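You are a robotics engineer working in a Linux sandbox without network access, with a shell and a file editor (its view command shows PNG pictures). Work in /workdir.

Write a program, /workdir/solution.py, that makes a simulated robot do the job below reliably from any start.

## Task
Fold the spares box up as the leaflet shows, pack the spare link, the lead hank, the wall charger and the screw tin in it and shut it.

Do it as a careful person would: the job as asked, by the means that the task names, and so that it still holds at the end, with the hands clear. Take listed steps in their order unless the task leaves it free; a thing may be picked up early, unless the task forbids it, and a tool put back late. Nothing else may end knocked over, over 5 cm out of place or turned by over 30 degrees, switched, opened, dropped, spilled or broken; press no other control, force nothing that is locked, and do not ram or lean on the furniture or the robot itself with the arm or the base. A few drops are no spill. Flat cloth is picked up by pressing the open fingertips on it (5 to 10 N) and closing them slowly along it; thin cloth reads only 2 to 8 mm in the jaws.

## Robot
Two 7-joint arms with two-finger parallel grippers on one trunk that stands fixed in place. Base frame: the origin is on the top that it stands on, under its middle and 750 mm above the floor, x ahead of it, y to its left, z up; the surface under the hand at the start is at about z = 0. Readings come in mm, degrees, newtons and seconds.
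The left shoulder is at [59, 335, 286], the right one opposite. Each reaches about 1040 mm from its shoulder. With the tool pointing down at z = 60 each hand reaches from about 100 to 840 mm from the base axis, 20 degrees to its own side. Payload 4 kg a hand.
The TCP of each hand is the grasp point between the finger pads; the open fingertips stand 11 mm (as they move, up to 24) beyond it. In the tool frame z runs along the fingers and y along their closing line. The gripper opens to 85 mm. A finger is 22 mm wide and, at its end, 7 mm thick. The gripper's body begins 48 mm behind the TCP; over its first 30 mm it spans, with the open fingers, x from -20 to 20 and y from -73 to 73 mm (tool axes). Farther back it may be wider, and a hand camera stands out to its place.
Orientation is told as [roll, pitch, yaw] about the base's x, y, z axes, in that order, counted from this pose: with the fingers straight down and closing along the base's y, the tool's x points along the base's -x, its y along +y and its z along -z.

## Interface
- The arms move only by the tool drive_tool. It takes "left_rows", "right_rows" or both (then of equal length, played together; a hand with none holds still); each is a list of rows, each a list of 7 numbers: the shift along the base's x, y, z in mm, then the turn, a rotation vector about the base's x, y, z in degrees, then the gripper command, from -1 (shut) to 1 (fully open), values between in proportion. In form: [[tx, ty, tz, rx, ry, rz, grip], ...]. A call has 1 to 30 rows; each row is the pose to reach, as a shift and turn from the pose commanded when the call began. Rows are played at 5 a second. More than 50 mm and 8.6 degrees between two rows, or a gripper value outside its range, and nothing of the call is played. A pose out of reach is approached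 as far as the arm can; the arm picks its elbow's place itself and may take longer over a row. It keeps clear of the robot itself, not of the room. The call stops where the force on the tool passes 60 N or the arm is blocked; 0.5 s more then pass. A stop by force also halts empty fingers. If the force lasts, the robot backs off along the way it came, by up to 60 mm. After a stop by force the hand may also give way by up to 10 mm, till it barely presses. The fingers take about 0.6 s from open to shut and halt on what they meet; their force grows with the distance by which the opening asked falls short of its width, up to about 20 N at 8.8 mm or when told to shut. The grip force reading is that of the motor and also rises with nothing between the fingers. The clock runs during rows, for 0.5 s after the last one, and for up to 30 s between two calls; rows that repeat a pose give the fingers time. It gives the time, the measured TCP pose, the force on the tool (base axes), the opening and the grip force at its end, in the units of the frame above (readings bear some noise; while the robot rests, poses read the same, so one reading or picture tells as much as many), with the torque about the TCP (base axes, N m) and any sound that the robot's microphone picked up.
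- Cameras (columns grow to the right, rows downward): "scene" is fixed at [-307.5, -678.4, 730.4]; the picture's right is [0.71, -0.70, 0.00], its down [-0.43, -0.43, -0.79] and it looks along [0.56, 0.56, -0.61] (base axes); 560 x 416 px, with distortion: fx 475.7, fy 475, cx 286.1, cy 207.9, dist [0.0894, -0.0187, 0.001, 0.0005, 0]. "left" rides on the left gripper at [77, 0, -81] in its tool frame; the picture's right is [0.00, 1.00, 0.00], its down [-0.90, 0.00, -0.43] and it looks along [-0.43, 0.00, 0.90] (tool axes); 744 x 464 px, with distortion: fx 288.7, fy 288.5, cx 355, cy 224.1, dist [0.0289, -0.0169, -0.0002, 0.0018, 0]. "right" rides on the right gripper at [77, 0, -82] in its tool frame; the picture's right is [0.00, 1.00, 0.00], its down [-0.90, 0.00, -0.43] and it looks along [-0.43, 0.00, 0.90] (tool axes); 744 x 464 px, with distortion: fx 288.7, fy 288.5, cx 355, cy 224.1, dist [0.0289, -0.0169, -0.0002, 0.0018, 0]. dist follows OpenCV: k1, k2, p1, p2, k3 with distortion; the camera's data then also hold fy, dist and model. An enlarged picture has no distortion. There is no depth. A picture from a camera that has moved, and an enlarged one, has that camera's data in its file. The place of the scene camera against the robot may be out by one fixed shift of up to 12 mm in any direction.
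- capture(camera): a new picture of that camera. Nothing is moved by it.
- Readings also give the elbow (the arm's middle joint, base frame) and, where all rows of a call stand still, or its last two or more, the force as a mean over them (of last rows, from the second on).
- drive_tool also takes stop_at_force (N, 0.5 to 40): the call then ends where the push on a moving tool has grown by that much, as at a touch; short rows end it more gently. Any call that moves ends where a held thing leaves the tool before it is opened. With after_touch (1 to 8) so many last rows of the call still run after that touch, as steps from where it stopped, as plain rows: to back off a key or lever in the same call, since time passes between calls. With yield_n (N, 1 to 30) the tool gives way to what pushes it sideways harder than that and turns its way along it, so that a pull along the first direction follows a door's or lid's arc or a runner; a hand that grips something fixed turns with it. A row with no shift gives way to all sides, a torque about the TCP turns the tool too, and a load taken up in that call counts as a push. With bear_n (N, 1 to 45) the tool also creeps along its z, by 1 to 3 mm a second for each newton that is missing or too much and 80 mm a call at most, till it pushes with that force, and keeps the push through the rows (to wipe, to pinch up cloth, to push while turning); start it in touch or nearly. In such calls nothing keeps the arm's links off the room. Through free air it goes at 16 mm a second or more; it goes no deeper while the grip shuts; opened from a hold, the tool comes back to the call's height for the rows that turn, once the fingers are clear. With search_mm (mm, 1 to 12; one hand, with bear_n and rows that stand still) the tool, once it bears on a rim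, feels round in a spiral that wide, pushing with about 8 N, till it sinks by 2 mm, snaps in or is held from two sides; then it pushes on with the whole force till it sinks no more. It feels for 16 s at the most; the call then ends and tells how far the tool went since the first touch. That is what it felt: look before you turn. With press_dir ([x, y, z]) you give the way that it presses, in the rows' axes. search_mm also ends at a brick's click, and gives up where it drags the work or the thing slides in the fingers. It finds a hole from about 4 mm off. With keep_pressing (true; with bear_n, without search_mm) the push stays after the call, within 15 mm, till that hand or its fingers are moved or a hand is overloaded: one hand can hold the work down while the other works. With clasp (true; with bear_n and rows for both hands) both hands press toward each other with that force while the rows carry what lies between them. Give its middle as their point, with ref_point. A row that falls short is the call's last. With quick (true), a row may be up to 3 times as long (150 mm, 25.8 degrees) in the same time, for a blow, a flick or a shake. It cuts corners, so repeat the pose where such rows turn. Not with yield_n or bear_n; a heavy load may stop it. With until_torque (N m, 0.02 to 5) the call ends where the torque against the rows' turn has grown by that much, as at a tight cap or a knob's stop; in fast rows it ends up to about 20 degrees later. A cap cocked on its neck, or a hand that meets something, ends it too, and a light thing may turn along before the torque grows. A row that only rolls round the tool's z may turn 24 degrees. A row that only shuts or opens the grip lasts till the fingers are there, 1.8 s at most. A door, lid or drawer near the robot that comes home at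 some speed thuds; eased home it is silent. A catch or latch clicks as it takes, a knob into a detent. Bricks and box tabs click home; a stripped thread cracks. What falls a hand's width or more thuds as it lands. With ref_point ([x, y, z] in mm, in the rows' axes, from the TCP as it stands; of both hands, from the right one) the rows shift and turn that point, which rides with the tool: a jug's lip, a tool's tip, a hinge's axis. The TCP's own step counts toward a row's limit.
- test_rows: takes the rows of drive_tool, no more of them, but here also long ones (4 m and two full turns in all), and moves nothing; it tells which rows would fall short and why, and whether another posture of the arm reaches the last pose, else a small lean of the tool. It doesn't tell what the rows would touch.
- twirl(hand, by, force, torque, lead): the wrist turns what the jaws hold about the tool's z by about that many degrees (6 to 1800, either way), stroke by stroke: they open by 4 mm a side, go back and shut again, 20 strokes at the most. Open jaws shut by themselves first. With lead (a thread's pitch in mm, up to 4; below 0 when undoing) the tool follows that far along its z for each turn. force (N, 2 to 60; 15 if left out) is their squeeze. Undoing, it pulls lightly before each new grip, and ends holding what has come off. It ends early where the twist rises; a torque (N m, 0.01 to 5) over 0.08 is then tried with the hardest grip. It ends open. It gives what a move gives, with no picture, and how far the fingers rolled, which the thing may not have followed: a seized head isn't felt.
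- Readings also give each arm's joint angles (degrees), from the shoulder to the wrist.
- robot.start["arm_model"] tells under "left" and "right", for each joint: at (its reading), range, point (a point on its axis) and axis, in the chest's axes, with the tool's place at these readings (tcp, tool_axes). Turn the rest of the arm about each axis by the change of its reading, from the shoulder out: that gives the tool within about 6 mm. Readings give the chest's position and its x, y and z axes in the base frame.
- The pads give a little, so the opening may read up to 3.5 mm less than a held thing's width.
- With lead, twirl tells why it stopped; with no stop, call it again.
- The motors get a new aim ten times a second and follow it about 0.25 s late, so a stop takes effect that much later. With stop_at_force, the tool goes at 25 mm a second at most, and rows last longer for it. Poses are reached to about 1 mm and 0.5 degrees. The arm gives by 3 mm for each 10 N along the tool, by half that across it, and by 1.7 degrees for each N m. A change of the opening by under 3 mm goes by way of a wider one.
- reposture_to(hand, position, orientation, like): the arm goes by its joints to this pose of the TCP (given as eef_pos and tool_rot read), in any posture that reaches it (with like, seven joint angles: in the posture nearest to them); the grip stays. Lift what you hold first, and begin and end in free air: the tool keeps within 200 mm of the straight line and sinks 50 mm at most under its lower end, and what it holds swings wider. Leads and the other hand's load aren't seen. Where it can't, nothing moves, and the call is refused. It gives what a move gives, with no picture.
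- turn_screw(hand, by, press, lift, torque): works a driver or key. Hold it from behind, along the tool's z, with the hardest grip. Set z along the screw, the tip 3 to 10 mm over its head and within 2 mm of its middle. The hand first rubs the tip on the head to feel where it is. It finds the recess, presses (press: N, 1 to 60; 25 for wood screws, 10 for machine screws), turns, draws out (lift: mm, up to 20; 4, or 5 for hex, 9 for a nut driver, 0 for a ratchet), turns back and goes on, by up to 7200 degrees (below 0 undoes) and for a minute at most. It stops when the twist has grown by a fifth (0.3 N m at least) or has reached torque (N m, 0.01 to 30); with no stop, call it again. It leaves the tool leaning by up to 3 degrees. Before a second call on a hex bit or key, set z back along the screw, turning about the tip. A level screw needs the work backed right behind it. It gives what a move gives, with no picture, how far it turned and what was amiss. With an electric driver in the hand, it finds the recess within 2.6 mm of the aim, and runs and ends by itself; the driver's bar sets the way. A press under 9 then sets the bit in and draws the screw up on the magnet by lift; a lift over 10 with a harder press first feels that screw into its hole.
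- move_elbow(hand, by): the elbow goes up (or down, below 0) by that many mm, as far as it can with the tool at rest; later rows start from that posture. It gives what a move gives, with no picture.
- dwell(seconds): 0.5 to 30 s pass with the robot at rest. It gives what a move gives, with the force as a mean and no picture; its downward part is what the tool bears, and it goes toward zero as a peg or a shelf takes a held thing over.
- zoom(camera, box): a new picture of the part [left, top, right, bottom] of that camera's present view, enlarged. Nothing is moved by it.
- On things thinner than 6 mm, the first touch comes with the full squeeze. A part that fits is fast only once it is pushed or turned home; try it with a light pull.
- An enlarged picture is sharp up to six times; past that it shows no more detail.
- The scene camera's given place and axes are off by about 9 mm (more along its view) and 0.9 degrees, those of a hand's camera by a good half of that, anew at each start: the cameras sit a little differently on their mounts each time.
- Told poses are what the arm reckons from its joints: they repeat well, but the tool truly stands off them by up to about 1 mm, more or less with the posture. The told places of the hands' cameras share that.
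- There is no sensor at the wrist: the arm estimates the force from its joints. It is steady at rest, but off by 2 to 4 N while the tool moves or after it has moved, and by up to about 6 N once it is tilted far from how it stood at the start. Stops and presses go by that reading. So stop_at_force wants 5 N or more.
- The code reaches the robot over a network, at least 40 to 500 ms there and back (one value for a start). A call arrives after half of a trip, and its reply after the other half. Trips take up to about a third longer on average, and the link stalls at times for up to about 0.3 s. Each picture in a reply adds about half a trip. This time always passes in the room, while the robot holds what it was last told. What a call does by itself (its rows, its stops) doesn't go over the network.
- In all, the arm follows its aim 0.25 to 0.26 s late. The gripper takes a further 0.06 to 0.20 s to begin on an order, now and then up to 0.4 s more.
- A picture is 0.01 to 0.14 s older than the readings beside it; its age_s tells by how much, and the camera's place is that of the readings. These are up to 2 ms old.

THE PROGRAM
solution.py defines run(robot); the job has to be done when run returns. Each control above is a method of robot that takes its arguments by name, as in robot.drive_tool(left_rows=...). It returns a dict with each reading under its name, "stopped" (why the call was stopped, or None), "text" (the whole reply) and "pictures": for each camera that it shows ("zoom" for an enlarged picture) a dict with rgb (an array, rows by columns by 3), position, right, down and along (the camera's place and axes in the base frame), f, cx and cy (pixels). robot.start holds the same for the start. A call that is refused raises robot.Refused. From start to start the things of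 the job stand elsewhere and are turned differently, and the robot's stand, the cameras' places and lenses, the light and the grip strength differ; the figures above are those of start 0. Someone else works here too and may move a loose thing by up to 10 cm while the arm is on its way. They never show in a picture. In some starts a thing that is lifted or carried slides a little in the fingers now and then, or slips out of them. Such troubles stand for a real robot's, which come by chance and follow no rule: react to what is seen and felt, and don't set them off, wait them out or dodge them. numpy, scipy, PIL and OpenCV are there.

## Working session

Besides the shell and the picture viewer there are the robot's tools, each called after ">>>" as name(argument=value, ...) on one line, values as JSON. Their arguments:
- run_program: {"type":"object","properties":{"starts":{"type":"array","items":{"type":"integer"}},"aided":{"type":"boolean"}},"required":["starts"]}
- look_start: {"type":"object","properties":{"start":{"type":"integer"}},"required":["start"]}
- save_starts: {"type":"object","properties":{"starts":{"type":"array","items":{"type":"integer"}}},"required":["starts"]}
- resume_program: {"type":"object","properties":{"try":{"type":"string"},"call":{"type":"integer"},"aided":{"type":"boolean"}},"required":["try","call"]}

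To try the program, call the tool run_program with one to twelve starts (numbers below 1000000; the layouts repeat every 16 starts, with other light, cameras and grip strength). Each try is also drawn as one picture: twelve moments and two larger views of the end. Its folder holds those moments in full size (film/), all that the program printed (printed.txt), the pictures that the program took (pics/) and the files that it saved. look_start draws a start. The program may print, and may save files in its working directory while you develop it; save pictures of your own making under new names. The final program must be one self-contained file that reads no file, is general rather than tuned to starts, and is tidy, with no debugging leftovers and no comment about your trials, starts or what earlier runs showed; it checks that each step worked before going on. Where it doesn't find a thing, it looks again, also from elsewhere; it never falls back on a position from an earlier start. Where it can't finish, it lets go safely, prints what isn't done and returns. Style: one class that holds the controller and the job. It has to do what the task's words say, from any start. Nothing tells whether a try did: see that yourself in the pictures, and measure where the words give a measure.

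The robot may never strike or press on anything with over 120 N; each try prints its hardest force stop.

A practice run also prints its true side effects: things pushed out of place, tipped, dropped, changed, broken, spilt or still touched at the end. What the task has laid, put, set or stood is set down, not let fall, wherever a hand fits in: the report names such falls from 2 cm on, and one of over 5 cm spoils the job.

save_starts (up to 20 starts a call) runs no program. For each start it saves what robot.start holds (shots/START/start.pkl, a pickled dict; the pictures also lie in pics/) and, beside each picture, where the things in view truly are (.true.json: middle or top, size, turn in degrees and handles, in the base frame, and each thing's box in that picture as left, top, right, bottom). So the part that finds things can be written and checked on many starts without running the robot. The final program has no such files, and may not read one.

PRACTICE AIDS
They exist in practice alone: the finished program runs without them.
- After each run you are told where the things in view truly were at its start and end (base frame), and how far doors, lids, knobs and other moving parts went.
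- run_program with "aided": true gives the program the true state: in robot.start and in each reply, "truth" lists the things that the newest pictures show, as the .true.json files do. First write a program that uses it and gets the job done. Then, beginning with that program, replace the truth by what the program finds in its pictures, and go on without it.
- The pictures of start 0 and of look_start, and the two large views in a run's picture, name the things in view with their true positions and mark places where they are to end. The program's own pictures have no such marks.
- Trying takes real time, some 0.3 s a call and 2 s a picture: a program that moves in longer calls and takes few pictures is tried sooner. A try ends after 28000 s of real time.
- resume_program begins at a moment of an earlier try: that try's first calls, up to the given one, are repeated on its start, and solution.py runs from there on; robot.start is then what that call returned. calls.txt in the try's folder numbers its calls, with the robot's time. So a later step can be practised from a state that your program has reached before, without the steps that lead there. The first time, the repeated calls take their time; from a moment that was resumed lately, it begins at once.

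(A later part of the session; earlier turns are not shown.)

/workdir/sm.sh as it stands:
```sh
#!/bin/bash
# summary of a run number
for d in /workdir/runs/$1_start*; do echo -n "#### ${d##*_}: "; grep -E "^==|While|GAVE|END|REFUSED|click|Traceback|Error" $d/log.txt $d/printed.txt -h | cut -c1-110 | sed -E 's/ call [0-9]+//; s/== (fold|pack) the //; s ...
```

```bash
cd /workdir; ./sm.sh 065; for s in 0 1; do echo "#### $s"; grep -v swing runs/065_start$s/log.txt | sed -n '/fold the inner wall/,$p' | cut -c1-200 | head -90; done
```

```text
#### start0: ......inner wall|front wall|CLICK|GAVE UP stopped (left hand): the held thing left the tool; the commanded pose is now the measured one|END calls 219 586.8 |

#### start1: ......inner wall|front wall|CLICK|GAVE UP stopped (left hand): the held thing left the tool; the commanded pose is now the measured one|END calls 241 580.5 |

#### start10: ......inner wall|front wall|CLICK|2 !the inner wall has not rolled over.|GAVE UP could not fold the front wall|END calls 359 1023.5 |

#### start3: ......inner wall|front wall|CLICK|.10 REFUSED reposture_to it found no way there; nothing moved|!the left hand has no free way.|6 REFUSED reposture_to it found no way there; nothing moved|GAVE UP the right hand has no free way|END calls 259 642.7 |

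#### start4: ......inner wall|3 !the left arm cannot reach its pose.|GAVE UP could not fold the inner wall|END calls 175 465.8 |

#### start6: ......inner wall|front wall|CLICK|..lid flap|spare link|lead hank|wall charger|!the hand has missed the wall charger.|screw tin|back wall|GAVE UP could not fold the back wall|END calls 461 1050.3 |

#### 0
== fold the inner wall call 124
  move box [210.6  14.7  -0.3] -> [222.  45.   0.]
 346 l p(35,101,136) e(0,-0,0) F(-0,1,1) w36 g0   >> 
 349 l p(35,102,36) e(-0,0,-0) F(0,1,2) w36 g0   >> 
 350 l p(35,97,37) e(0,0,1) F(-1,2,6) w3 g15   >> SL=90
 353 l p(45,126,37) e(-0,-1,1) F(1,-1,4) w3 g15   >>  box[221.7  44.9  -0. ]
 355 l p(35,101,36) e(0,-0,-0) F(0,1,1) w36 g0   >> SL=82
 357 l p(35,102,139) e(0,0,-1) F(2,0,-0) w0 g16   >> 
  cast left start [-124.    32.    30.4  270.    -4.8    0.    60. ] hold [ 24.6  -3.3  26.  270.   16.   -8.    0. ] press None box [221.8  45.2   0. ] cpu 3.3
 371 r p(24,-4,126) e(-1,-0,-0) F(-0,-0,0) w0 g16   >> 
 374 r p(25,-3,27) e(0,0,8) F(-2,-4,19) w0 g16   >> 
 375 r p(25,-3,27) e(0,0,13) F(-3,-6,32) w0 g10   >> 
 381 l p(-124,32,30) e(-0,0,-0) F(1,-0,1) w60 g0   >> 
 384 l p(-111,35,20) e(-8,3,0) F(-21,5,5) w66 g11   >>  box[227.8  46.4  -1.2]
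 386 l p(-110,36,28) e(-8,4,-1) F(-21,7,2) w66 g11   >> h2=6 h3=6 box[232.6  46.6  -2.1]
 388 l p(-108,36,35) e(-10,4,-0) F(-23,5,6) w66 g12   >> h2=12 h3=12
 390 l p(-102,37,40) e(-10,5,2) F(-21,7,13) w67 g13   >> h2=14 h3=25
 392 l p(-93,36,44) e(-9,4,4) F(-18,6,18) w64 g14   >> h2=6 h3=51
 393 l p(-82,36,44) e(-7,4,6) F(-11,7,22) w67 g13   >> h2=3 h3=68
 395 l p(-119,32,29) e(-0,0,0) F(1,1,1) w60 g0   >> h2=-1 h3=24
 397 l p(-90,31,47) e(-2,-1,1) F(-4,-2,4) w61 g3   >> h2=8 h3=63
 399 l p(-73,32,44) e(-2,0,0) F(-6,-0,6) w62 g3   >> h1=2 h2=11 h3=88
 401 l p(-59,32,34) e(-1,-0,2) F(-2,0,8) w61 g2   >> h1=-0 h2=8 h3=137
 402 l p(-57,32,27) e(-1,-0,2) F(-2,0,10) w61 g2   >> h3=155
 404 l p(-93,32,53) e(-0,-0,-0) F(0,1,1) w60 g0   >> h2=1 h3=81
 406 l p(-92,32,140) e(-0,-0,-0) F(0,0,0) w0 g14   >> 
 412 r p(15,-4,140) e(-1,0,-0) F(-1,-1,-1) w0 g17   >>  box[229.4  46.4  -2.1]
  seen {'h3': 80.8, 'SL': 82.1, 'eLF': 79.1, 'eLB': 91.4, 'SR': 71.2, 'eRF': 85.5, 'eRB': 90.4}
== fold the front wall call 160
  move box [229.4  46.4  -2.1] -> [229.4  46.4  -2.1] ['left']
 426 l p(35,100,136) e(-0,-0,0) F(-1,2,2) w36 g0   >> 
 428 l p(34,101,36) e(-1,1,0) F(-0,0,2) w36 g0   >> 
 430 l p(35,97,36) e(-0,0,0) F(0,-0,1) w3 g15   >> SL=90
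 432 l p(35,97,36) e(-0,0,0) F(0,0,0) w3 g15   >> 
 433 l p(35,100,36) e(-0,-0,-0) F(-0,-1,0) w36 g0   >> SL=82
 436 l p(35,100,139) e(-0,0,-1) F(-0,1,1) w0 g16   >> 
  seen {'h3': 80.8, 'SL': 82.2, 'eLF': 79.1, 'eLB': 91.3, 'SR': 71.2, 'eRF': 85.4, 'eRB': 90.4}
  move box [229.6  47.4  -2.1] -> [229.6  47.4  -2.1] ['right']
 448 l p(35,-102,136) e(0,-0,-0) F(-1,-0,2) w36 g0   >> 
 451 l p(35,-101,36) e(-0,1,-0) F(-1,0,1) w36 g0   >> 
 452 l p(35,-97,37) e(0,-0,1) F(-0,-1,3) w3 g15   >> SR=90
 454 l p(35,-97,37) e(0,-0,0) F(1,-1,3) w3 g16   >> 
 456 l p(35,-101,36) e(0,0,-0) F(-1,1,2) w36 g0   >> SR=85
 458 l p(35,-101,140) e(-0,0,0) F(0,1,1) w0 g16   >> 
  seen {'h3': 80.8, 'SL': 82.1, 'eLF': 79.1, 'eLB': 91.3, 'SR': 84.7, 'eRF': 85.4, 'eRB': 90.4}
  cast left start [-88.1  34.   39.7 270.   -4.8   0.   68. ] hold [ 24.6  -3.3  26.  270.   16.   -8.    0. ] press [-66.6 -75.8  64.4  90.    0.  -14.    0. ] box [229.6  47.6  -2.1] cpu 3.3
 477 r p(25,-3,126) e(-0,-0,-0) F(0,-0,-1) w0 g16   >> 
 480 r p(25,-3,27) e(0,0,8) F(-1,-4,19) w0 g16   >> 
 482 r p(25,-3,27) e(0,0,13) F(-2,-7,31) w0 g10   >> 
 501 l p(-88,34,40) e(0,-0,0) F(0,0,2) w68 g0   >>  box[229.6  48.4  -2.1]
 504 l p(-78,36,20) e(-7,2,0) F(-15,1,5) w64 g8   >> h3=84 box[231.6  49.   -2.7]
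 506 l p(-66,37,50) e(-4,3,1) F(-10,4,3) w63 g6   >> h1=41 box[234.   49.8  -3.5]
 509 l p(-44,34,68) e(-0,0,0) F(-2,0,-1) w61 g2   >> SL=79 eLF=89 eRF=89 h1=89 h3=81
 511 l p(-57,34,68) e(-1,0,0) F(-1,1,1) w36 g1   >> 
 513 l p(-56,34,57) e(0,0,0) F(-0,-1,3) w34 g0   >> h1=85 h2=4 h3=110
 516 l p(-53,34,46) e(1,0,1) F(0,3,7) w32 g1   >> SL=83 h1=90 h2=7 h3=126
 517 l p(-55,34,41) e(6,0,5) F(10,6,11) w24 g16   >> h2=20
 519 l p(-59,33,38) e(4,-1,1) F(8,4,5) w18 g16   >> SL=85 h2=34 box[232.4  49.8  -2.6]
 521 l p(-59,33,37) e(3,-1,1) F(6,2,3) w16 g12   >> h2=40
 523 l p(-61,33,36) e(1,-1,0) F(3,-0,2) w11 g19   >> h2=52 h3=123
 525 r p(23,-4,140) e(0,0,-0) F(1,-1,-0) w0 g16   >> SR=87 h2=58 box[232.2  51.6  -2.3]
 541 r p(-63,-76,76) e(-0,0,-0) F(1,0,1) w0 g16   >> h3=120
 543 r p(-62,-76,69) e(-0,-0,12) F(-3,-6,32) w0 g16   >> h2=60
 544 l p(-61,34,36) e(1,-0,-0) F(2,-0,1) w13 g1   >> SL=88 h2=70 h3=106
 546 l p(-62,34,36) e(0,0,4) F(1,2,13) w9 g20   >> h3=110
 548 l p(-62,34,36) e(0,0,-1) F(1,2,-0) w12 g0   >> h3=108
 549 l p(-62,35,36) e(0,1,4) F(0,2,7) w9 g20   >> h2=72
 551 l p(-62,35,36) e(0,1,-1) F(2,2,0) w12 g0   >> 
 553 l p(-62,34,36) e(0,0,4) F(1,3,12) w9 g20   >> 
While trying to fold the front wall: the tabs have not clicked.
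time: 552.9
left_eef_pos: [171.1, 85.4, 36.4]
left_tool_rot: [0.0, -0.2, -92.1]
left_wrist_force: [1.0, 3.1, 11.5]
left_wrist_torque: [-0.28, 0.48, -0.16]
left_gripper_width: 9.2
left_grip_force: 19.9
left_joint angles: [72.5, 29.0, 9.5, 139.6, -22.0, 12.5, -130.5]
left_elbow: [127.3, 135.8, 653.1]
right_eef_pos: [168.0, -24.2, 67.2]
right_tool_rot: [0.0, -14.1, 87.9]
right_wrist_force: [-1.0, -4.4, 28.4]
right_wrist_torque: [-0.23, 0.19, 0.07]
right_gripper_width: 0.0
right_grip_force: 12.1
right_joint angles: [56.8, 24.6, -10.7, 140.5, -19.1, 2.4, -139.1]
right_elbow: [160.0, -187.9, 669.1]
left joints allow a turn about the tool's z of: [360.0, -100.0]
chest position: [-0.1, -0.1, 285.8]
chest axes: [[1.0, 0.0, 0.0002], [0.0, 1.0, 0.0], [-0.0002, 0.0, 1.0]]
#### 1
== fold the inner wall call 142
  cast left start [-124.   -10.    30.4  270.    -4.8    0.    60. ] hold [ 24.6 -31.6  25.3 270.   16.  -16.    0. ] press None box [222.8  83.2   0. ] cpu 3.1
 372 r p(24,-32,125) e(-0,-0,-0) F(2,0,0) w0 g32   >> 
 374 r p(24,-31,28) e(-1,0,10) F(-0,-4,25) w0 g30   >> 
 375 r p(24,-31,28) e(-1,1,13) F(-0,-5,29) w0 g30   >> 
 380 l p(-124,-10,30) e(-0,0,-1) F(1,1,1) w60 g0   >> 
 383 l p(-112,-9,20) e(-9,1,1) F(-21,4,7) w63 g11   >>  box[227.6  84.4  -0.3]
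 384 l p(-110,-8,29) e(-9,2,-0) F(-21,5,3) w63 g11   >> h2=6 h3=6 box[233.8  84.8  -0.7]
 385 l p(-108,-8,35) e(-10,2,0) F(-24,5,7) w64 g13   >> h2=13 h3=13 box[235.6  85.2  -0.9]
 386 l p(-103,-8,40) e(-11,2,2) F(-23,4,15) w64 g14   >> h3=28
 387 l p(-92,-9,44) e(-8,1,4) F(-16,3,20) w63 g13   >> h2=7 h3=55
 388 l p(-80,-8,44) e(-5,2,6) F(-9,4,24) w63 g11   >> h2=2 h3=78
 390 l p(-119,-10,29) e(-0,0,0) F(2,-0,2) w60 g0   >> h2=-1 h3=27
 392 l p(-89,-10,46) e(-1,0,1) F(-4,1,2) w61 g3   >> h2=7 h3=68
 393 l p(-73,-10,45) e(-2,-0,1) F(-5,1,4) w61 g3   >> h2=10 h3=97
 394 l p(-59,-11,34) e(-0,-1,2) F(-1,3,7) w60 g1   >> h3=140
 395 l p(-56,-11,28) e(-1,-1,3) F(-1,3,10) w61 g2   >> h3=155
 396 l p(-93,-10,53) e(0,-0,-0) F(2,1,2) w60 g0   >> h2=1 h3=80
 398 l p(-93,-10,140) e(-1,0,0) F(1,2,1) w0 g29   >> 
 403 r p(14,-33,140) e(-0,0,0) F(1,0,0) w0 g32   >>  box[230.6  84.2  -0.9]
  seen {'h3': 79.3, 'SL': 70.5, 'eLF': 83.3, 'eLB': 88.3, 'SR': 69.2, 'eRF': 84.1, 'eRB': 88.9}
== fold the front wall call 167
  move box [230.6  84.2  -0.9] -> [230.6  84.2  -0.9] ['left']
 416 r p(35,101,136) e(0,-0,-1) F(0,0,1) w36 g0   >> 
 418 r p(35,102,36) e(0,1,0) F(0,0,0) w36 g0   >> 
 419 r p(35,96,36) e(0,-0,-0) F(0,-1,1) w3 g34   >> SL=90
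 420 r p(35,96,36) e(-0,-0,-0) F(0,-0,1) w3 g35   >> 
 421 r p(35,102,36) e(0,0,0) F(1,0,2) w36 g0   >> SL=82
 423 r p(35,101,140) e(-0,-0,0) F(0,-1,-0) w0 g32   >> 
  seen {'h3': 79.3, 'SL': 81.8, 'eLF': 83.3, 'eLB': 88.3, 'SR': 69.2, 'eRF': 84.1, 'eRB': 88.9}
  move box [230.4  83.8  -0.9] -> [230.4  83.8  -0.9] ['right']
 434 l p(35,-102,136) e(-0,-0,-0) F(-1,2,1) w36 g0   >> 
 436 l p(35,-102,36) e(0,-0,0) F(1,2,2) w36 g0   >> 
 437 l p(34,-96,37) e(-1,0,1) F(2,-0,4) w3 g35   >> SR=90
 438 l p(34,-96,37) e(-1,0,1) F(1,1,5) w3 g34   >> 
 439 l p(35,-101,36) e(-0,0,0) F(3,2,1) w36 g0   >> SR=81
 441 l p(35,-102,140) e(-0,-0,-0) F(1,-0,1) w0 g32   >> 
  seen {'h3': 79.3, 'SL': 81.6, 'eLF': 83.3, 'eLB': 88.3, 'SR': 81.3, 'eRF': 84.1, 'eRB': 88.9}
  move box [229.2  83.6  -0.5] -> [222.  45.   0.]
 457 r p(36,100,136) e(1,-0,-0) F(0,-1,0) w36 g0   >> 
 458 r p(34,100,36) e(-1,-0,-1) F(0,0,1) w36 g0   >> 
 459 r p(35,97,36) e(-0,0,0) F(0,1,2) w3 g35   >> SL=90
 462 r p(28,58,36) e(0,-0,0) F(1,0,1) w3 g35   >>  box[223.3  44.1   0. ]
 463 r p(34,100,36) e(-0,-0,0) F(1,-1,1) w36 g0   >> SL=82
 465 r p(35,100,140) e(-0,0,0) F(1,-1,2) w0 g32   >> 
  cast left start [-88.1  34.   39.7 270.   -4.8   0.   68. ] hold [ 24.6  -3.3  26.  270.   16.   -8.    0. ] press [-66.6 -75.8  64.4  90.    0.  -14.    0. ] box [223.4  44.6   0.3] cpu 4.7
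 479 r p(24,-3,126) e(-0,0,0) F(-0,-0,0) w0 g33   >> 
 481 r p(24,-3,27) e(-0,-0,8) F(-1,-3,21) w0 g31   >> 
 482 r p(25,-3,27) e(-0,-0,12) F(-1,-5,31) w0 g30   >> 
 500 l p(-88,35,40) e(-0,1,0) F(0,2,2) w68 g0   >> 
 503 l p(-78,37,20) e(-7,3,1) F(-17,2,5) w63 g9   >> h3=84 box[227.6  46.2  -0.9]
 505 l p(-67,38,50) e(-5,4,1) F(-11,4,4) w62 g6   >> h1=40 box[230.4  46.8  -2. ]
 507 l p(-44,34,67) e(-1,0,-0) F(-3,1,1) w61 g1   >> eLF=89 eRF=89 h1=89 h3=80
 509 l p(-56,34,68) e(-0,0,0) F(0,3,0) w36 g1   >> 
 510 l p(-56,34,56) e(-0,0,-0) F(-1,1,1) w34 g1   >> h1=85 h2=4 h3=110
 512 l p(-52,34,47) e(1,0,2) F(1,2,10) w31 g1   >> h1=90 h2=9 h3=121
 514 l p(-55,34,44) e(5,-0,8) F(12,8,27) w25 g38   >> h2=19
 515 l p(-59,33,42) e(5,-1,5) F(10,5,19) w20 g33   >> SL=84 SR=84 h2=28 h3=125 box[228.6  47.2  -0.9]
 517 l p(-61,33,40) e(2,-1,4) F(4,2,12) w13 g37   >> h2=44
 519 l p(-62,33,38) e(-0,-1,2) F(2,1,7) w9 g40   >> SL=86 SR=86 h2=56 h3=123
 520 r p(21,-5,140) e(0,-0,0) F(-1,0,1) w0 g32   >> 
 540 r p(-63,-76,76) e(0,-0,-0) F(0,-1,1) w0 g32   >> h2=59 h3=120 box[230.   49.4   0.5]
 541 r p(-63,-75,68) e(1,1,11) F(-0,-4,33) w0 g32   >> 
 542 l p(-61,34,36) e(1,0,0) F(2,-0,1) w12 g0   >> h2=64 h3=110
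 544 l p(-62,34,36) e(-0,0,4) F(0,0,16) w9 g40   >> h2=67 h3=113
 545 l p(-61,34,36) e(1,-0,-1) F(2,0,1) w12 g1   >> h3=108
 546 l p(-62,34,36) e(0,0,4) F(0,2,10) w9 g40   >> h2=69 h3=111
 548 l p(-62,34,36) e(-0,0,-0) F(0,0,1) w12 g0   >> h3=109
 549 l p(-62,34,36) e(-0,0,4) F(1,2,16) w9 g40   >> h2=72
While trying to fold the front wall: the tabs have not clicked.
time: 549.0
left_eef_pos: [165.4, 80.0, 35.7]
left_tool_rot: [0.1, -0.3, -89.5]
left_wrist_force: [1.0, 2.5, 16.0]
left_wrist_torque: [0.33, 0.3, 0.09]
left_gripper_width: 9.2
left_grip_force: 39.8
left_joint angles: [76.0, 29.3, 12.1, 139.3, -27.2, 13.0, -129.3]
left_elbow: [115.9, 129.9, 651.9]
right_eef_pos: [165.4, -29.1, 67.0]
right_tool_rot: [-0.4, -14.4, 90.5]
right_wrist_force: [-2.1, -1.7, 28.9]
right_wrist_torque: [-0.45, -0.17, 0.05]
right_gripper_width: 0.0
right_grip_force: 31.8
right_joint angles: [54.9, 24.5, -12.7, 141.6, -18.2, 1.3, -137.2]
right_elbow: [163.9, -192.0, 669.0]
left joints allow a turn about the tool's z of: [360.0, -90.0]
chest position: [-0.1, 0.1, 285.7]
chest axes: [[1.0, 0.0, 0.0002], [0.0, 1.0, 0.0], [-0.0002, 0.0, 1.0]]
```

```bash
cd /workdir; for s in 065_start6 063_start0 063_start2 065_start3 065_start10; do echo "#### $s"; grep -v swing runs/$s/log.txt | sed -n '/fold the front wall call/,/fold the left lid/p' | sed -n '/  cast/,$p' | grep -v -E "^(left_|right_|chest|time|left joints)" | cut -c1-170 | head -34; done
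```

```text
#### 065_start6
  cast left start [-88.1  34.   39.7 270.   -4.8   0.   68. ] hold [ 24.6  -3.3  26.  270.   16.   -8.    0. ] press [-66.6 -75.8  64.4  90.    0.  -14.    0. ] box [226.
 415 r p(25,-3,126) e(-0,0,-0) F(-1,-0,1) w0 g21   >> 
 417 r p(24,-3,27) e(-0,1,8) F(-2,-5,21) w0 g16   >> 
 418 r p(25,-3,27) e(-0,1,12) F(-3,-6,30) w0 g16   >> 
 437 l p(-88,35,39) e(-0,1,-0) F(-1,0,1) w68 g0   >> 
 440 l p(-78,36,20) e(-6,2,1) F(-15,3,2) w63 g8   >> h3=85 box[230.   38.2  -4.8]
 442 l p(-67,37,49) e(-5,3,0) F(-12,4,3) w63 g6   >> h1=40 box[232.2  38.6  -5.4]
 445 l p(-44,34,68) e(-0,0,-0) F(-2,1,-2) w61 g2   >> eLF=89 eRF=89 h1=88 h3=80
 447 l p(-56,34,68) e(-0,-0,0) F(-1,1,1) w36 g1   >> 
 448 l p(-55,34,56) e(0,0,0) F(-1,2,2) w33 g1   >> h1=85 h2=4 h3=110
 450 l p(-52,34,46) e(1,0,2) F(2,1,6) w30 g1   >> h1=90 h2=7 h3=125
 452 l p(-55,34,42) e(6,-0,5) F(11,6,15) w25 g22   >> SR=84 h2=18
 452 l p(-58,33,39) e(6,-1,3) F(11,4,5) w20 g23   >> h2=28 box[230.4  39.   -4.4]
 454 l p(-59,33,38) e(3,-1,1) F(5,3,5) w15 g25   >> SL=86 SR=86 h2=42
 456 l p(-61,33,37) e(1,-1,0) F(3,0,1) w11 g17   >> h2=52
 458 r p(22,-4,140) e(-0,0,-0) F(1,-1,0) w0 g21   >> h2=57 h3=122 box[230.6  40.6  -3.9]
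 478 r p(-63,-76,77) e(-0,-0,0) F(-1,-1,1) w0 g22   >> 
 479 r p(-62,-76,68) e(-0,0,12) F(-2,-7,35) w0 g20   >> h2=59 h3=120
 481 l p(-61,34,36) e(1,-0,0) F(0,-1,-0) w12 g1   >> SL=88 SR=88 h2=70 h3=106
 482 l p(-62,34,36) e(-0,0,4) F(0,2,8) w9 g26   >> h3=111
 484 l p(-62,34,36) e(-0,0,0) F(-1,1,-0) w12 g0  heard: click, click >> h2=79 h3=100
 485 l p(-62,34,36) e(0,0,4) F(-2,4,14) w9 g26   >> 
 488 l p(-61,33,75) e(-0,1,-0) F(0,1,1) w0 g18   >> 
 490 l p(-61,33,75) e(0,0,-0) F(-1,1,-1) w0 g19   >> h2=86 h3=94
 491 l p(-61,34,140) e(0,1,0) F(1,2,-0) w0 g19   >> 
 508 r p(-62,-76,140) e(0,-0,0) F(1,-2,-1) w0 g21   >> h2=84
  seen {'h1': 89.2, 'h2': 84.1, 'h3': 94.8, 'SL': 88.8, 'eLF': 89.5, 'eLB': 89.8, 'SR': 88.8, 'eRF': 89.5, 'eRB': 90.0}
== fold the left lid wing call 231
#### 063_start0
  cast left start [-92.3  45.   41.4 270.   -4.8   0.   60. ] hold [ 24.6  18.4  25.3 270.   16.  -16.    0. ] press [-66.6 -82.9  64.9   0.    0.   -7.    0. ] box [237.
 561 r p(24,19,125) e(-0,0,0) F(-1,-1,-0) w0 g17   >> 
 564 r p(24,19,28) e(-0,0,10) F(-1,-5,23) w0 g10   >> 
 565 r p(24,19,28) e(-0,0,13) F(-2,-6,33) w0 g10   >> 
 585 l p(-93,45,41) e(-1,0,-0) F(1,0,1) w60 g0   >> 
 589 l p(-79,46,20) e(-8,1,0) F(-19,0,3) w66 g10   >> h3=84
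 591 l p(-66,46,51) e(-5,1,2) F(-11,1,7) w64 g8   >> SR=77 eRF=73 h1=44 h3=86
 594 l p(-44,46,67) e(-1,1,-1) F(-2,1,-3) w62 g1   >> SL=82 SR=74 eLF=89 eRF=89 h1=89 h3=81
 596 l p(-56,45,67) e(-0,0,-0) F(-1,-0,0) w36 g2   >> 
 598 l p(-54,45,60) e(1,-0,4) F(2,4,10) w35 g2   >> eRF=92 h3=100
 600 l p(-52,45,51) e(2,-0,6) F(2,5,19) w33 g5   >> SR=79 eRF=90 h2=11 h3=112
 602 l p(-54,45,47) e(6,-0,10) F(11,9,28) w28 g17   >> SR=81 h2=18 h3=116
 603 l p(-56,45,43) e(8,-0,7) F(13,5,19) w25 g16   >> h2=26
 605 l p(-58,45,39) e(4,-0,3) F(7,3,7) w20 g17   >> SL=85 SR=85 h2=35 h3=121
While trying to fold the front wall: the inner wall has not rolled over.
 607 l p(-61,45,43) e(1,-0,-0) F(4,2,1) w35 g1   >> h2=22
 608 r p(24,17,31) e(0,-1,-1) F(1,-0,-1) w0 g16   >> 
 611 l p(-62,45,140) e(0,0,0) F(1,1,-0) w0 g16   >> eLF=82 eRF=82 h1=51 h2=15 h3=82 box[234.2  24.   -3.1]
 631 r p(24,18,140) e(-0,-0,0) F(-1,0,-1) w0 g15   >> 
  seen {'h1': 50.7, 'h2': 14.9, 'h3': 81.5, 'SL': 84.4, 'eLF': 82.1, 'eLB': 91.3, 'SR': 84.2, 'eRF': 82.0, 'eRB': 91.3}
  cast left start [-92.3  45.   41.4 270.   -4.8   0.   60. ] hold [ 24.6  18.4  25.3 270.   16.  -16.    0. ] press [-66.6 -82.9  64.9   0.    0.   -7.    0. ] box [234.
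 651 r p(25,19,125) e(0,0,0) F(0,-0,1) w0 g16   >> 
 654 r p(25,19,28) e(1,0,9) F(-1,-3,21) w0 g10   >> 
 655 r p(25,19,27) e(1,0,13) F(-2,-5,33) w0 g10   >> 
 674 l p(-92,45,41) e(0,0,-0) F(-0,1,1) w60 g0   >> h1=46
 677 l p(-73,45,21) e(-1,0,1) F(-5,2,6) w62 g3   >> eRF=79 h1=42
 680 l p(-62,45,49) e(-0,0,-0) F(-1,0,-0) w61 g0   >> SR=82 eRF=81 h1=54
 682 l p(-44,45,68) e(-1,0,0) F(-1,1,-0) w61 g1   >> SL=82 eLF=89 eRF=89 h1=88
 685 l p(-56,45,69) e(-0,-0,1) F(-0,1,1) w37 g1   >> 
 686 l p(-56,46,56) e(-1,1,-0) F(-2,2,1) w32 g1   >> h2=17 h3=98
 689 l p(-52,44,46) e(2,-1,1) F(3,2,2) w31 g2   >> h2=19 h3=113
 690 l p(-55,44,42) e(6,-1,6) F(11,4,16) w26 g16   >> h2=26 h3=116
 693 l p(-57,44,38) e(7,-1,2) F(12,3,5) w21 g16   >> SL=84 SR=84 h2=36
 694 l p(-60,44,38) e(3,-1,2) F(4,1,3) w15 g16   >> h1=91 h2=42 h3=124
#### 063_start2
  cast right start [-92.3  56.   41.4  90.   -4.8   0.   60. ] hold [ 24.6  21.7  26.  270.   16.   -8.    0. ] press [-66.6 -85.8  64.4  90.    0.  -14.    0. ] box [ 19
 439 l p(25,21,126) e(0,-1,-0) F(0,2,2) w0 g31   >> 
 442 l p(25,21,27) e(0,-0,8) F(3,-2,26) w0 g28   >> 
 443 l p(25,21,27) e(0,-0,11) F(3,-3,35) w0 g28   >> 
 452 r p(-92,56,41) e(0,-0,-0) F(0,-2,2) w60 g0   >> 
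 455 r p(-81,56,21) e(-10,0,1) F(-16,3,0) w63 g9   >> h3=79
 457 r p(-68,56,52) e(-6,0,3) F(-11,3,6) w62 g7   >> SL=79 SR=78 eLF=76 eRF=75 h1=45 h2=8 h3=77 box[198.2  15.2 180. ]
 459 r p(-44,56,67) e(-1,-0,-1) F(-4,1,-1) w61 g2   >> SL=76 SR=76 eLF=90 eRF=90 h1=90
 461 r p(-56,56,67) e(-0,0,-0) F(-2,-0,4) w37 g2   >> 
 464 r p(-55,56,58) e(0,0,1) F(-0,-2,4) w33 g2   >> h3=101
 466 r p(-53,57,53) e(0,1,9) F(1,4,26) w31 g7   >> SR=78 h2=13 h3=107
 467 r p(-55,56,50) e(6,0,13) F(13,4,39) w29 g32   >> SL=80 h2=16 h3=112 box[ 198.4   14.8 -179.8]
 468 r p(-56,56,47) e(8,0,11) F(18,4,33) w28 g33   >> SR=81 h2=19 h3=114
 470 r p(-57,56,44) e(5,0,8) F(13,2,27) w25 g32   >> SL=82 h2=24 h3=116
While trying to fold the front wall: the inner wall has not rolled over.
right joints allow a turn about the tool's z of: [260.0, -210.0]
head pan, tilt: [-3.3, 68.8]
 471 l p(24,23,29) e(0,1,-2) F(1,-0,-1) w0 g31   >> SR=84 h2=30 h3=118
 472 r p(-62,57,46) e(-0,0,-0) F(-0,-1,2) w36 g0   >> h1=87 h2=18 h3=115 box[ 202.6   14.2 -179.1]
 474 r p(-62,56,139) e(0,-0,-1) F(1,-0,0) w0 g29   >> eLF=81 eRF=81 h1=50 h2=12 h3=76
 483 l p(23,23,139) e(-1,1,-1) F(2,2,-1) w0 g30   >> 
  seen {'h1': 49.6, 'h2': 12.1, 'h3': 76.4, 'SL': 83.5, 'eLF': 81.1, 'eLB': 89.8, 'SR': 83.4, 'eRF': 81.0, 'eRB': 89.3}
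  cast right start [-92.3  56.   41.4  90.   -4.8   0.   60. ] hold [ 24.6  21.7  26.  270.   16.   -8.    0. ] press [-66.6 -85.8  64.4  90.    0.  -14.    0. ] box [ 20
 509 l p(25,22,126) e(0,0,-0) F(0,1,2) w0 g31   >> 
 512 l p(25,22,27) e(1,0,8) F(3,-1,25) w0 g28   >> 
 512 l p(25,22,27) e(1,0,11) F(4,-3,35) w0 g28   >> 
 522 r p(-92,56,41) e(-0,-0,-1) F(-1,-0,3) w60 g0   >> 
 524 r p(-72,56,21) e(-1,-0,1) F(-3,-2,3) w60 g1   >> h1=45
 526 r p(-62,57,49) e(-0,1,-0) F(-2,-0,0) w60 g0   >> SR=81 h1=57
 529 r p(-44,56,68) e(-1,-0,1) F(-4,-1,-0) w60 g2   >> SL=80 eLF=91 eRF=91 h1=91
 531 r p(-57,56,68) e(-1,-0,1) F(-1,0,4) w36 g1   >> 
 532 r p(-56,56,57) e(-0,-0,0) F(-3,-1,3) w32 g1   >> h2=15 h3=97
 534 r p(-54,56,46) e(-0,-0,2) F(-0,-2,7) w35 g0   >> h2=17 h3=112
 536 r p(-64,56,42) e(-4,-0,6) F(-5,3,15) w40 g38   >> eLF=84 eRF=84 h1=67 h2=13 h3=93
#### 065_start3
  cast right start [-88.1  56.   39.7  90.   -4.8   0.   68. ] hold [ 24.6  21.7  26.  180.   16.   -8.    0. ] press [-66.6 -85.8  64.4  90.    0.  -14.    0. ] box [ 23
 529 l p(25,21,126) e(0,-0,-0) F(-1,-0,-0) w0 g37   >> 
 531 l p(26,21,28) e(1,-1,9) F(2,-6,28) w0 g34   >> 
 532 l p(26,21,28) e(1,-1,11) F(2,-7,33) w0 g35   >> 
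 541 r p(-88,56,40) e(0,-0,0) F(2,1,0) w68 g0   >> 
 544 r p(-81,56,21) e(-10,0,2) F(-15,3,-0) w62 g8   >> h1=3 h3=83
 546 r p(-68,56,52) e(-6,0,3) F(-9,3,4) w62 g6   >> h1=46 h3=80
 548 r p(-45,56,68) e(-2,-0,-0) F(-3,1,-2) w61 g2   >> eLF=89 eRF=89 h1=88
 550 r p(-57,56,68) e(-1,0,0) F(-1,1,-1) w37 g1   >> 
 552 r p(-56,56,57) e(-1,-0,0) F(-2,0,-1) w31 g2   >> h2=5 h3=108 box[ 233.6   20.8 -179.8]
 553 r p(-54,56,46) e(-0,-0,2) F(0,0,3) w28 g1   >> h2=7 h3=126
 555 r p(-58,56,41) e(2,0,5) F(6,2,12) w19 g19   >> h1=91 h2=29
 556 r p(-61,56,40) e(3,0,3) F(6,1,10) w14 g35   >> h2=40
 558 r p(-63,56,38) e(-1,-0,2) F(0,1,3) w9 g45   >> SL=86 SR=86 h2=56 h3=123
 560 l p(24,21,140) e(-1,0,0) F(-0,-0,-1) w0 g36   >> 
 580 l p(-64,-86,76) e(0,-0,-0) F(0,-0,1) w0 g36   >> h2=58 h3=121
 581 l p(-64,-86,68) e(-0,-0,12) F(5,-2,34) w0 g36   >> 
 583 r p(-62,56,38) e(-0,0,1) F(1,1,-2) w12 g2   >> h2=68 h3=106
 585 r p(-62,56,37) e(-0,1,5) F(3,4,10) w9 g26   >> h3=110 box[232.8  20.8 180. ]
 586 r p(-62,56,36) e(1,1,-1) F(2,1,-1) w13 g1   >> h2=71 h3=103 box[ 233.    20.4 -179.9]
 587 r p(-62,56,36) e(-0,1,4) F(2,5,9) w9 g32   >> h3=110 box[232.8  20.8 180. ]
 588 r p(-62,56,36) e(-0,0,-0) F(1,1,-0) w12 g0   >> h2=74 h3=104
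 590 r p(-62,56,36) e(-0,1,4) F(2,3,9) w9 g45   >> 
While trying to fold the front wall: the tabs have not clicked.
right joints allow a turn about the tool's z of: [280.0, -200.0]
 592 l p(-64,-86,71) e(0,-0,-0) F(1,1,0) w0 g36   >>  box[ 232.8   20.4 -179.5]
 593 r p(-62,56,40) e(-0,0,-0) F(2,0,-1) w24 g1   >> h1=87 h2=53 h3=101 box[ 237.6   19.8 -179.1]
 594 l p(-64,-85,140) e(0,1,-0) F(-0,-0,-0) w0 g36   >> 
 610 r p(-63,56,140) e(-1,-0,-0) F(-1,1,-0) w11 g44   >> BW=-13 h1=91 h3=122
  seen {'h1': 90.5, 'h2': 54.6, 'h3': 120.3, 'BW': -86.9, 'SL': 88.2, 'eLF': 89.8, 'eLB': 88.0, 'SR': 88.2, 'eRF': 89.8, 'eRB': 88.0}
== fold the left lid wing call 234
#### 065_start10
  cast right start [-81.   56.   39.7  90.   -4.8   0.   68. ] hold [ 24.6  21.7  26.  270.   16.   -8.    0. ] press [-66.6 -85.8  64.4  90.    0.  -14.    0. ] box [ 22
 613 l p(25,22,126) e(0,0,-0) F(1,-1,-0) w0 g21   >> 
 616 l p(25,22,26) e(0,0,8) F(0,-4,23) w0 g24   >> SL=47
 617 l p(25,22,26) e(0,0,11) F(2,-4,32) w0 g24   >> 
 626 r p(-81,56,40) e(0,0,-0) F(2,-0,-0) w68 g0   >> eLF=77
 629 r p(-74,56,21) e(-10,0,1) F(-16,1,-0) w63 g8   >> 
 631 r p(-64,57,47) e(-7,1,3) F(-11,3,5) w62 g7   >> SL=63 SR=63 eLF=84 eRF=83 h1=43 h2=67 h3=27
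 633 r p(-45,56,67) e(-2,0,-1) F(-2,-1,-3) w61 g2   >> SL=67 SR=67 eLF=110 eRF=110 h1=88 h2=48 h3=25
 636 r p(-57,56,72) e(-1,0,4) F(-0,2,10) w39 g13   >> SR=69 eLF=97 eRF=97 h1=81 h2=50
 638 r p(-62,56,65) e(-6,0,9) F(-6,3,21) w35 g10   >> SL=71 SR=71 eLF=83 eRF=83 h1=66 h2=73 h3=7
 640 r p(-64,56,58) e(-11,0,13) F(-13,6,26) w35 g10   >> SL=75 SR=76 h1=55 h2=94 h3=-1
 641 r p(-78,56,50) e(-17,0,14) F(-24,9,24) w24 g22   >> eLF=80 h1=36 h2=119 h3=-25
 642 r p(-82,56,50) e(-19,0,13) F(-27,9,23) w18 g21   >> eLF=68 h1=33 h2=117 h3=-33
 644 r p(-81,56,50) e(-19,0,14) F(-28,8,23) w18 g21   >>  box[ 221.6   33.6 -178.6]
 646 r p(-82,57,50) e(-19,0,14) F(-26,6,23) w17 g22   >> 
 648 r p(-81,57,50) e(-19,0,14) F(-25,6,22) w17 g21   >> 
 649 r p(-81,56,50) e(-19,0,13) F(-26,8,23) w17 g21   >> 
 651 l p(23,22,140) e(-0,-0,-0) F(0,0,-2) w0 g20   >> eLF=42 h1=16 h2=76 h3=-2 box[ 180.6   30.4 -177.9]
 667 l p(-82,-86,76) e(0,-0,-0) F(-1,-1,0) w0 g20   >> 
 669 l p(-82,-86,56) e(-0,0,-0) F(-1,-1,1) w0 g21   >> 
 670 r p(-62,56,36) e(0,0,0) F(1,-1,0) w6 g1   >> eLF=44 h1=18 h2=72 box[ 182.4   28.6 -177.9]
 672 r p(-63,56,34) e(-1,-0,1) F(-0,1,4) w3 g29   >> h1=16 h2=79
 674 r p(-62,56,36) e(0,0,0) F(2,-0,2) w6 g0   >> eLF=47 h2=72
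 676 r p(-63,57,34) e(-1,0,1) F(-1,3,4) w3 g29   >> SL=73 h2=80
 677 r p(-63,56,37) e(-0,0,1) F(1,-1,2) w3 g26   >> eLF=59 h2=75 box[ 181.6   26.6 -177.9]
 678 r p(-64,57,34) e(-1,0,2) F(-1,1,5) w3 g26   >> eLF=65 h2=79
While trying to fold the front wall: the tabs have not clicked.
right joints allow a turn about the tool's z of: [280.0, -200.0]
 680 l p(-82,-86,61) e(-0,0,-0) F(-0,-1,-1) w0 g21   >> 
 681 r p(-63,56,38) e(-0,0,0) F(0,0,0) w17 g0   >> eLF=67 h1=20 h2=69 box[ 178.8   27.  -178.2]
 682 l p(-82,-86,140) e(1,-0,0) F(-1,-2,-1) w0 g21   >> 
 699 r p(-62,57,140) e(0,1,0) F(1,1,1) w0 g27   >> h1=28 box[ 180.8   27.  -178.2]
  seen {'h1': 28.5, 'h2': 67.2, 'h3': -2.5, 'SL': 72.8, 'eLF': 67.6, 'eLB': 89.4, 'SR': 76.2, 'eRF': 82.5, 'eRB': 89.6}
  move box [ 180.8   27.  -178.2] -> [ 180.8   27.  -178.2] ['left']
```

```bash
cd /workdir; for s in 065_start4; do echo "#### $s"; grep -v swing runs/$s/log.txt | sed -n '/fold the inner wall call/,$p' | grep -v -E "^(chest|time)" | cut -c1-200 | head -50; done;  for s in 065_start6; do echo "#### $s"; grep -v swing runs/$s/log.txt | sed -n '/pack the wall charger/,$p' | grep -v -E "^(left_|right_|chest|time|left joints)" | cut -c1-200 | head -90; done
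```

```text
#### 065_start4
== fold the inner wall call 127
  cast left start [-124.    10.    30.4   90.    -4.8    0.    60. ] hold [ 24.6  -6.6  25.3 180.   16.  -16.    0. ] press None box [222.4  36.6  -0.3] cpu 3.2
 308 r p(24,-7,125) e(-0,-0,0) F(-0,-1,0) w0 g26   >> 
 310 r p(25,-6,28) e(0,0,9) F(-2,-4,24) w0 g23   >> 
 311 r p(25,-6,27) e(0,0,12) F(-3,-5,31) w0 g22   >> 
 323 l p(-125,10,31) e(-1,0,0) F(1,1,-0) w60 g0   >> 
 324 l p(-124,10,28) e(0,0,0) F(0,1,-1) w60 g0   >> 
While trying to fold the inner wall: the left arm cannot reach its pose.
left_eef_pos: [98.3, 47.3, 27.8]
left_tool_rot: [-4.7, 0.2, 89.7]
left_wrist_force: [0.4, 0.5, -1.1]
left_wrist_torque: [-0.08, 0.16, 0.04]
left_gripper_width: 60.5
left_grip_force: 0.1
left_joint angles: [80.3, 32.1, -9.0, 136.8, 41.1, 14.5, -37.8]
left_elbow: [103.0, 110.9, 643.0]
left hand out of reach, approached as far as the arm can: row 2 (row 2: the arm would meet the robot's body; short by 4.0 mm and 0.0 degrees)
right_eef_pos: [247.4, 30.3, 27.4]
right_tool_rot: [-16.7, -15.3, -177.8]
right_wrist_force: [-2.7, -5.1, 31.1]
right_wrist_torque: [0.17, -0.15, 0.09]
right_gripper_width: 0.0
right_grip_force: 23.1
right_joint angles: [26.2, 44.3, -27.4, 118.0, -10.8, 20.3, -36.3]
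right_elbow: [324.1, -207.0, 588.9]
left joints allow a turn about the tool's z of: [40.0, 0.0]
 325 l p(-124,10,33) e(0,0,1) F(-0,1,-1) w74 g0   >> 
 327 r p(25,-7,31) e(-0,-1,-0) F(1,-0,-2) w0 g26   >> 
 329 l p(-124,10,140) e(0,0,0) F(0,-0,-1) w0 g27   >> 
 340 r p(24,-7,140) e(-1,-0,0) F(-1,-1,-2) w0 g26   >> 
  seen {'SL': 69.8, 'eLF': 84.6, 'eLB': 90.5, 'SR': 68.3, 'eRF': 84.8, 'eRB': 90.4}
  cast left start [-124.    10.    30.4   90.    -4.8    0.    60. ] hold [ 24.6  -6.6  25.3 180.   16.  -16.    0. ] press None box [222.6  36.4  -0.3] cpu 3.3
 366 r p(24,-7,125) e(-0,0,-0) F(0,-1,0) w0 g26   >> 
 368 r p(24,-6,28) e(-0,0,9) F(-3,-5,25) w0 g23   >> 
 369 r p(24,-6,28) e(-0,0,12) F(-4,-6,32) w0 g23   >> 
 380 l p(-124,10,30) e(-0,0,-1) F(2,1,-0) w60 g0   >> 
 382 l p(-124,10,28) e(0,0,0) F(2,1,0) w60 g0   >> 
While trying to fold the inner wall: the left arm cannot reach its pose.
left_eef_pos: [98.9, 47.6, 28.2]
left_tool_rot: [-4.9, 0.0, 89.6]
left_wrist_force: [1.6, 1.3, 0.1]
left_wrist_torque: [-0.26, 0.23, 0.13]
left_gripper_width: 59.5
left_grip_force: 0.1
left_joint angles: [80.3, 32.1, -9.0, 136.7, 40.9, 14.8, -37.5]
left_elbow: [103.1, 112.0, 643.1]
left hand out of reach, approached as far as the arm can: row 2 (row 2: the arm would meet the robot's body; short by 4.0 mm and 0.0 degrees)
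right_eef_pos: [246.9, 30.1, 27.5]
right_tool_rot: [-16.5, -15.4, -177.7]
right_wrist_force: [-3.3, -5.6, 31.3]
#### 065_start6
== pack the wall charger call 342
  carry wall charger [  30. -238. -109.] ('left', array([  31.3, -234.2,   29.4,  251. ,    3.3,    9.5,   34. ]), array([143.8, -22.2,  31.4, 273.5,  -0.6,  10. ,  34. ])) cpu 0.2
 781 l p(-138,-253,120) e(-0,-1,-0) F(1,2,-0) w50 g0   >> 
 782 l p(-138,-253,120) e(-0,-0,-0) F(1,2,0) w50 g0   >> 
 784 l p(-137,-253,56) e(0,0,0) F(-1,1,-1) w50 g0   >> 
 785 l p(-137,-253,29) e(0,-0,-0) F(-1,0,1) w50 g0   >> 
 787 l p(-137,-253,29) e(0,-0,-0) F(-1,1,-0) w0 g19   >> 
 789 l p(-137,-253,29) e(0,-0,-0) F(-1,0,0) w51 g0   >> 
While trying to pack the wall charger: the hand has missed the wall charger.
 790 l p(-137,-253,34) e(0,-0,0) F(-0,1,-2) w65 g0   >> 
 794 l p(-138,-253,140) e(0,0,0) F(-1,0,-0) w0 g21   >> 
  carry wall charger [   8. -161. -126.] ('left', array([   8. , -161. ,   28.8,   54. ,    0. ,    0. ,   34. ]), array([144. , -26.2,  30.8,  93.5,   0. ,   0. ,  34. ])) cpu 0.3
 825 l p(-157,-178,119) e(0,0,-1) F(-0,1,2) w51 g0   >> 
 826 l p(-157,-178,120) e(0,0,-0) F(-1,1,1) w51 g0   >> 
 827 l p(-157,-178,54) e(-0,1,-0) F(-0,1,-0) w51 g0   >> 
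 829 l p(-157,-178,29) e(-0,0,-0) F(-0,0,-2) w50 g0   >> 
 831 l p(-157,-179,29) e(-0,0,-0) F(0,-1,-1) w34 g26   >> 
 834 l p(-13,-52,77) e(-0,0,0) F(-0,1,-2) w34 g26   >> 
 834 l p(-13,-52,55) e(-0,0,-0) F(-0,1,2) w34 g26   >> 
 836 l p(-13,-53,36) e(0,0,0) F(-2,1,2) w34 g26 stopped in row 1 (left hand): the force on the tool changed by as much  >> 
 838 l p(-13,-53,36) e(-0,-0,0) F(-2,-0,1) w45 g0   >> 
 841 l p(-13,-52,140) e(-0,1,0) F(-1,0,-0) w0 g21   >> 
== pack the screw tin call 379
  carry screw tin [ 181. -270. -112.] ('left', array([ 180.4, -266. ,   28.3,   98. ,   -1.4,    9.9,   35. ]), array([140.5,  31.7,  30.3,  93.5,  -0.6,  10. ,  35. ])) cpu 1.0
 864 l p(9,-294,120) e(0,-0,-0) F(1,1,1) w51 g0   >> 
 865 l p(9,-294,120) e(0,-0,-0) F(1,0,1) w51 g0   >> 
 867 l p(9,-293,54) e(-0,0,-0) F(1,1,-1) w51 g0   >> 
 868 l p(9,-293,28) e(-0,1,-0) F(-1,1,1) w51 g0   >> 
 870 l p(9,-293,28) e(-0,1,-0) F(-1,1,1) w35 g26   >> 
 874 l p(-12,6,76) e(1,0,0) F(1,-1,-2) w35 g26   >> 
 874 l p(-13,6,54) e(-1,0,0) F(-0,2,-1) w35 g26   >> 
 876 l p(-13,6,31) e(-0,0,1) F(-0,0,2) w35 g26   >> 
 878 l p(-13,6,30) e(0,0,-0) F(-0,-0,-0) w46 g0   >> 
 880 l p(-13,6,140) e(0,-0,0) F(-0,0,-2) w0 g21   >> 
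== fold the back wall call 398
  cast left start [228.5  55.   66.3  90.   -0.1  -0.   30. ] hold [-64.6 -80.   65.1 270.    0.    0.    0. ] press None box [153.9  26.5   3.5] cpu 0.8
 903 r p(-65,-80,65) e(0,-0,7) F(-0,-5,21) w0 g16   >> 
 904 r p(-64,-80,65) e(0,-0,11) F(1,-7,33) w0 g16   >> 
 913 l p(228,55,66) e(-0,0,-0) F(-1,0,0) w30 g0   >> 
 916 l p(228,55,37) e(-0,0,0) F(-3,2,-0) w3 g21   >> 
 920 l p(208,55,87) e(-0,-0,-1) F(-1,2,0) w3 g21   >> BW=15 lid=4
 922 l p(198,56,116) e(-0,1,0) F(1,2,-1) w30 g0   >> BW=6 lid=-1
 924 l p(199,55,140) e(0,0,-0) F(1,2,-1) w0 g21   >> 
 933 r p(-65,-80,140) e(0,-0,-0) F(1,-1,-0) w0 g21   >> 
  seen {'h1': 89.2, 'h2': 83.8, 'h3': 95.0, 'BW': 5.5, 'flap': 89.7, 'SL': 88.6, 'eLF': 89.5, 'eLB': 89.7, 'WL': 90.5, 'SR': 89.4, 'eRF': 89.5, 'eRB': 89.9, 'WR': 90.6}
  cast left start [222.7  55.   79.7  90.   -4.7  -0.   30. ] hold [-67.9  48.4  64.  270.   -8.  -16.    0. ] press None box [153.9  28.4   3. ] cpu 0.7
 954 r p(-68,49,67) e(-0,1,10) F(-1,-5,27) w0 g16   >> 
 955 r p(-68,49,66) e(-0,1,12) F(-2,-7,38) w0 g16   >> 
 964 l p(222,55,79) e(-1,-0,-1) F(-1,0,0) w30 g0   >> 
 967 l p(224,55,50) e(-1,-0,-0) F(-2,1,1) w3 g21   >>  box[153.7  28.7   2.9]
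 971 l p(209,55,85) e(-0,-0,-1) F(-2,0,1) w3 g21   >> BW=14 lid=4
 973 l p(200,55,114) e(-0,0,-0) F(-1,1,-2) w30 g0   >> BW=6 lid=-1
 976 l p(200,55,140) e(-0,-0,0) F(-1,1,-0) w0 g21   >> 
 986 r p(-67,48,140) e(1,-0,-0) F(1,-1,1) w0 g20   >> 
  seen {'h1': 89.2, 'h2': 83.9, 'h3': 95.0, 'BW': 6.1, 'flap': 89.7, 'SL': 88.6, 'eLF': 89.5, 'eLB': 89.7, 'WL': 90.5, 'SR': 89.3, 'eRF': 89.5, 'eRB': 89.9, 'WR': 90.6}
  cast left start [221.6  55.   81.8  90.   -5.5  -0.   30. ] hold [-67.9  48.4  64.  270.   -8.  -16.    0. ] press None box [154.1  29.4   3. ] cpu 0.7
1009 r p(-68,49,66) e(-0,0,9) F(1,-5,27) w0 g16   >> 
1010 r p(-68,49,66) e(-0,0,12) F(0,-7,38) w0 g17   >> 
1020 l p(221,55,81) e(-1,0,-0) F(-0,2,-1) w30 g0   >> 
1022 l p(224,55,52) e(-1,-0,0) F(-3,2,1) w3 g21   >> 
1026 l p(208,55,86) e(-1,-0,-0) F(0,1,-0) w3 g21   >> BW=14 lid=4
1028 l p(200,54,115) e(-0,-1,1) F(-0,-1,-0) w30 g0   >> BW=6 lid=-1
1030 l p(199,54,140) e(-0,-1,-0) F(-1,2,1) w0 g21   >>  box[154.4  30.2   3.3]
1040 r p(-68,48,140) e(0,-0,-0) F(-1,-2,0) w0 g20   >> 
  seen {'h1': 89.2, 'h2': 83.9, 'h3': 95.0, 'BW': 6.5, 'flap': 89.4, 'SL': 88.6, 'eLF': 89.5, 'eLB': 89.6, 'WL': 90.5, 'SR': 89.3, 'eRF': 89.5, 'eRB': 89.9, 'WR': 90.6}
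GAVE UP could not fold the back wall
END calls 461 1050.3 {'front wall': 89.2, 'wall top': 83.9, 'inner wall': 95.0, 'back wall': 6.5, 'lid': -0.6, 'lid flap': 89.4, 'left side': 88.6, 'left front ear': 89.5, 'left back ear': 89.6, 'left
```

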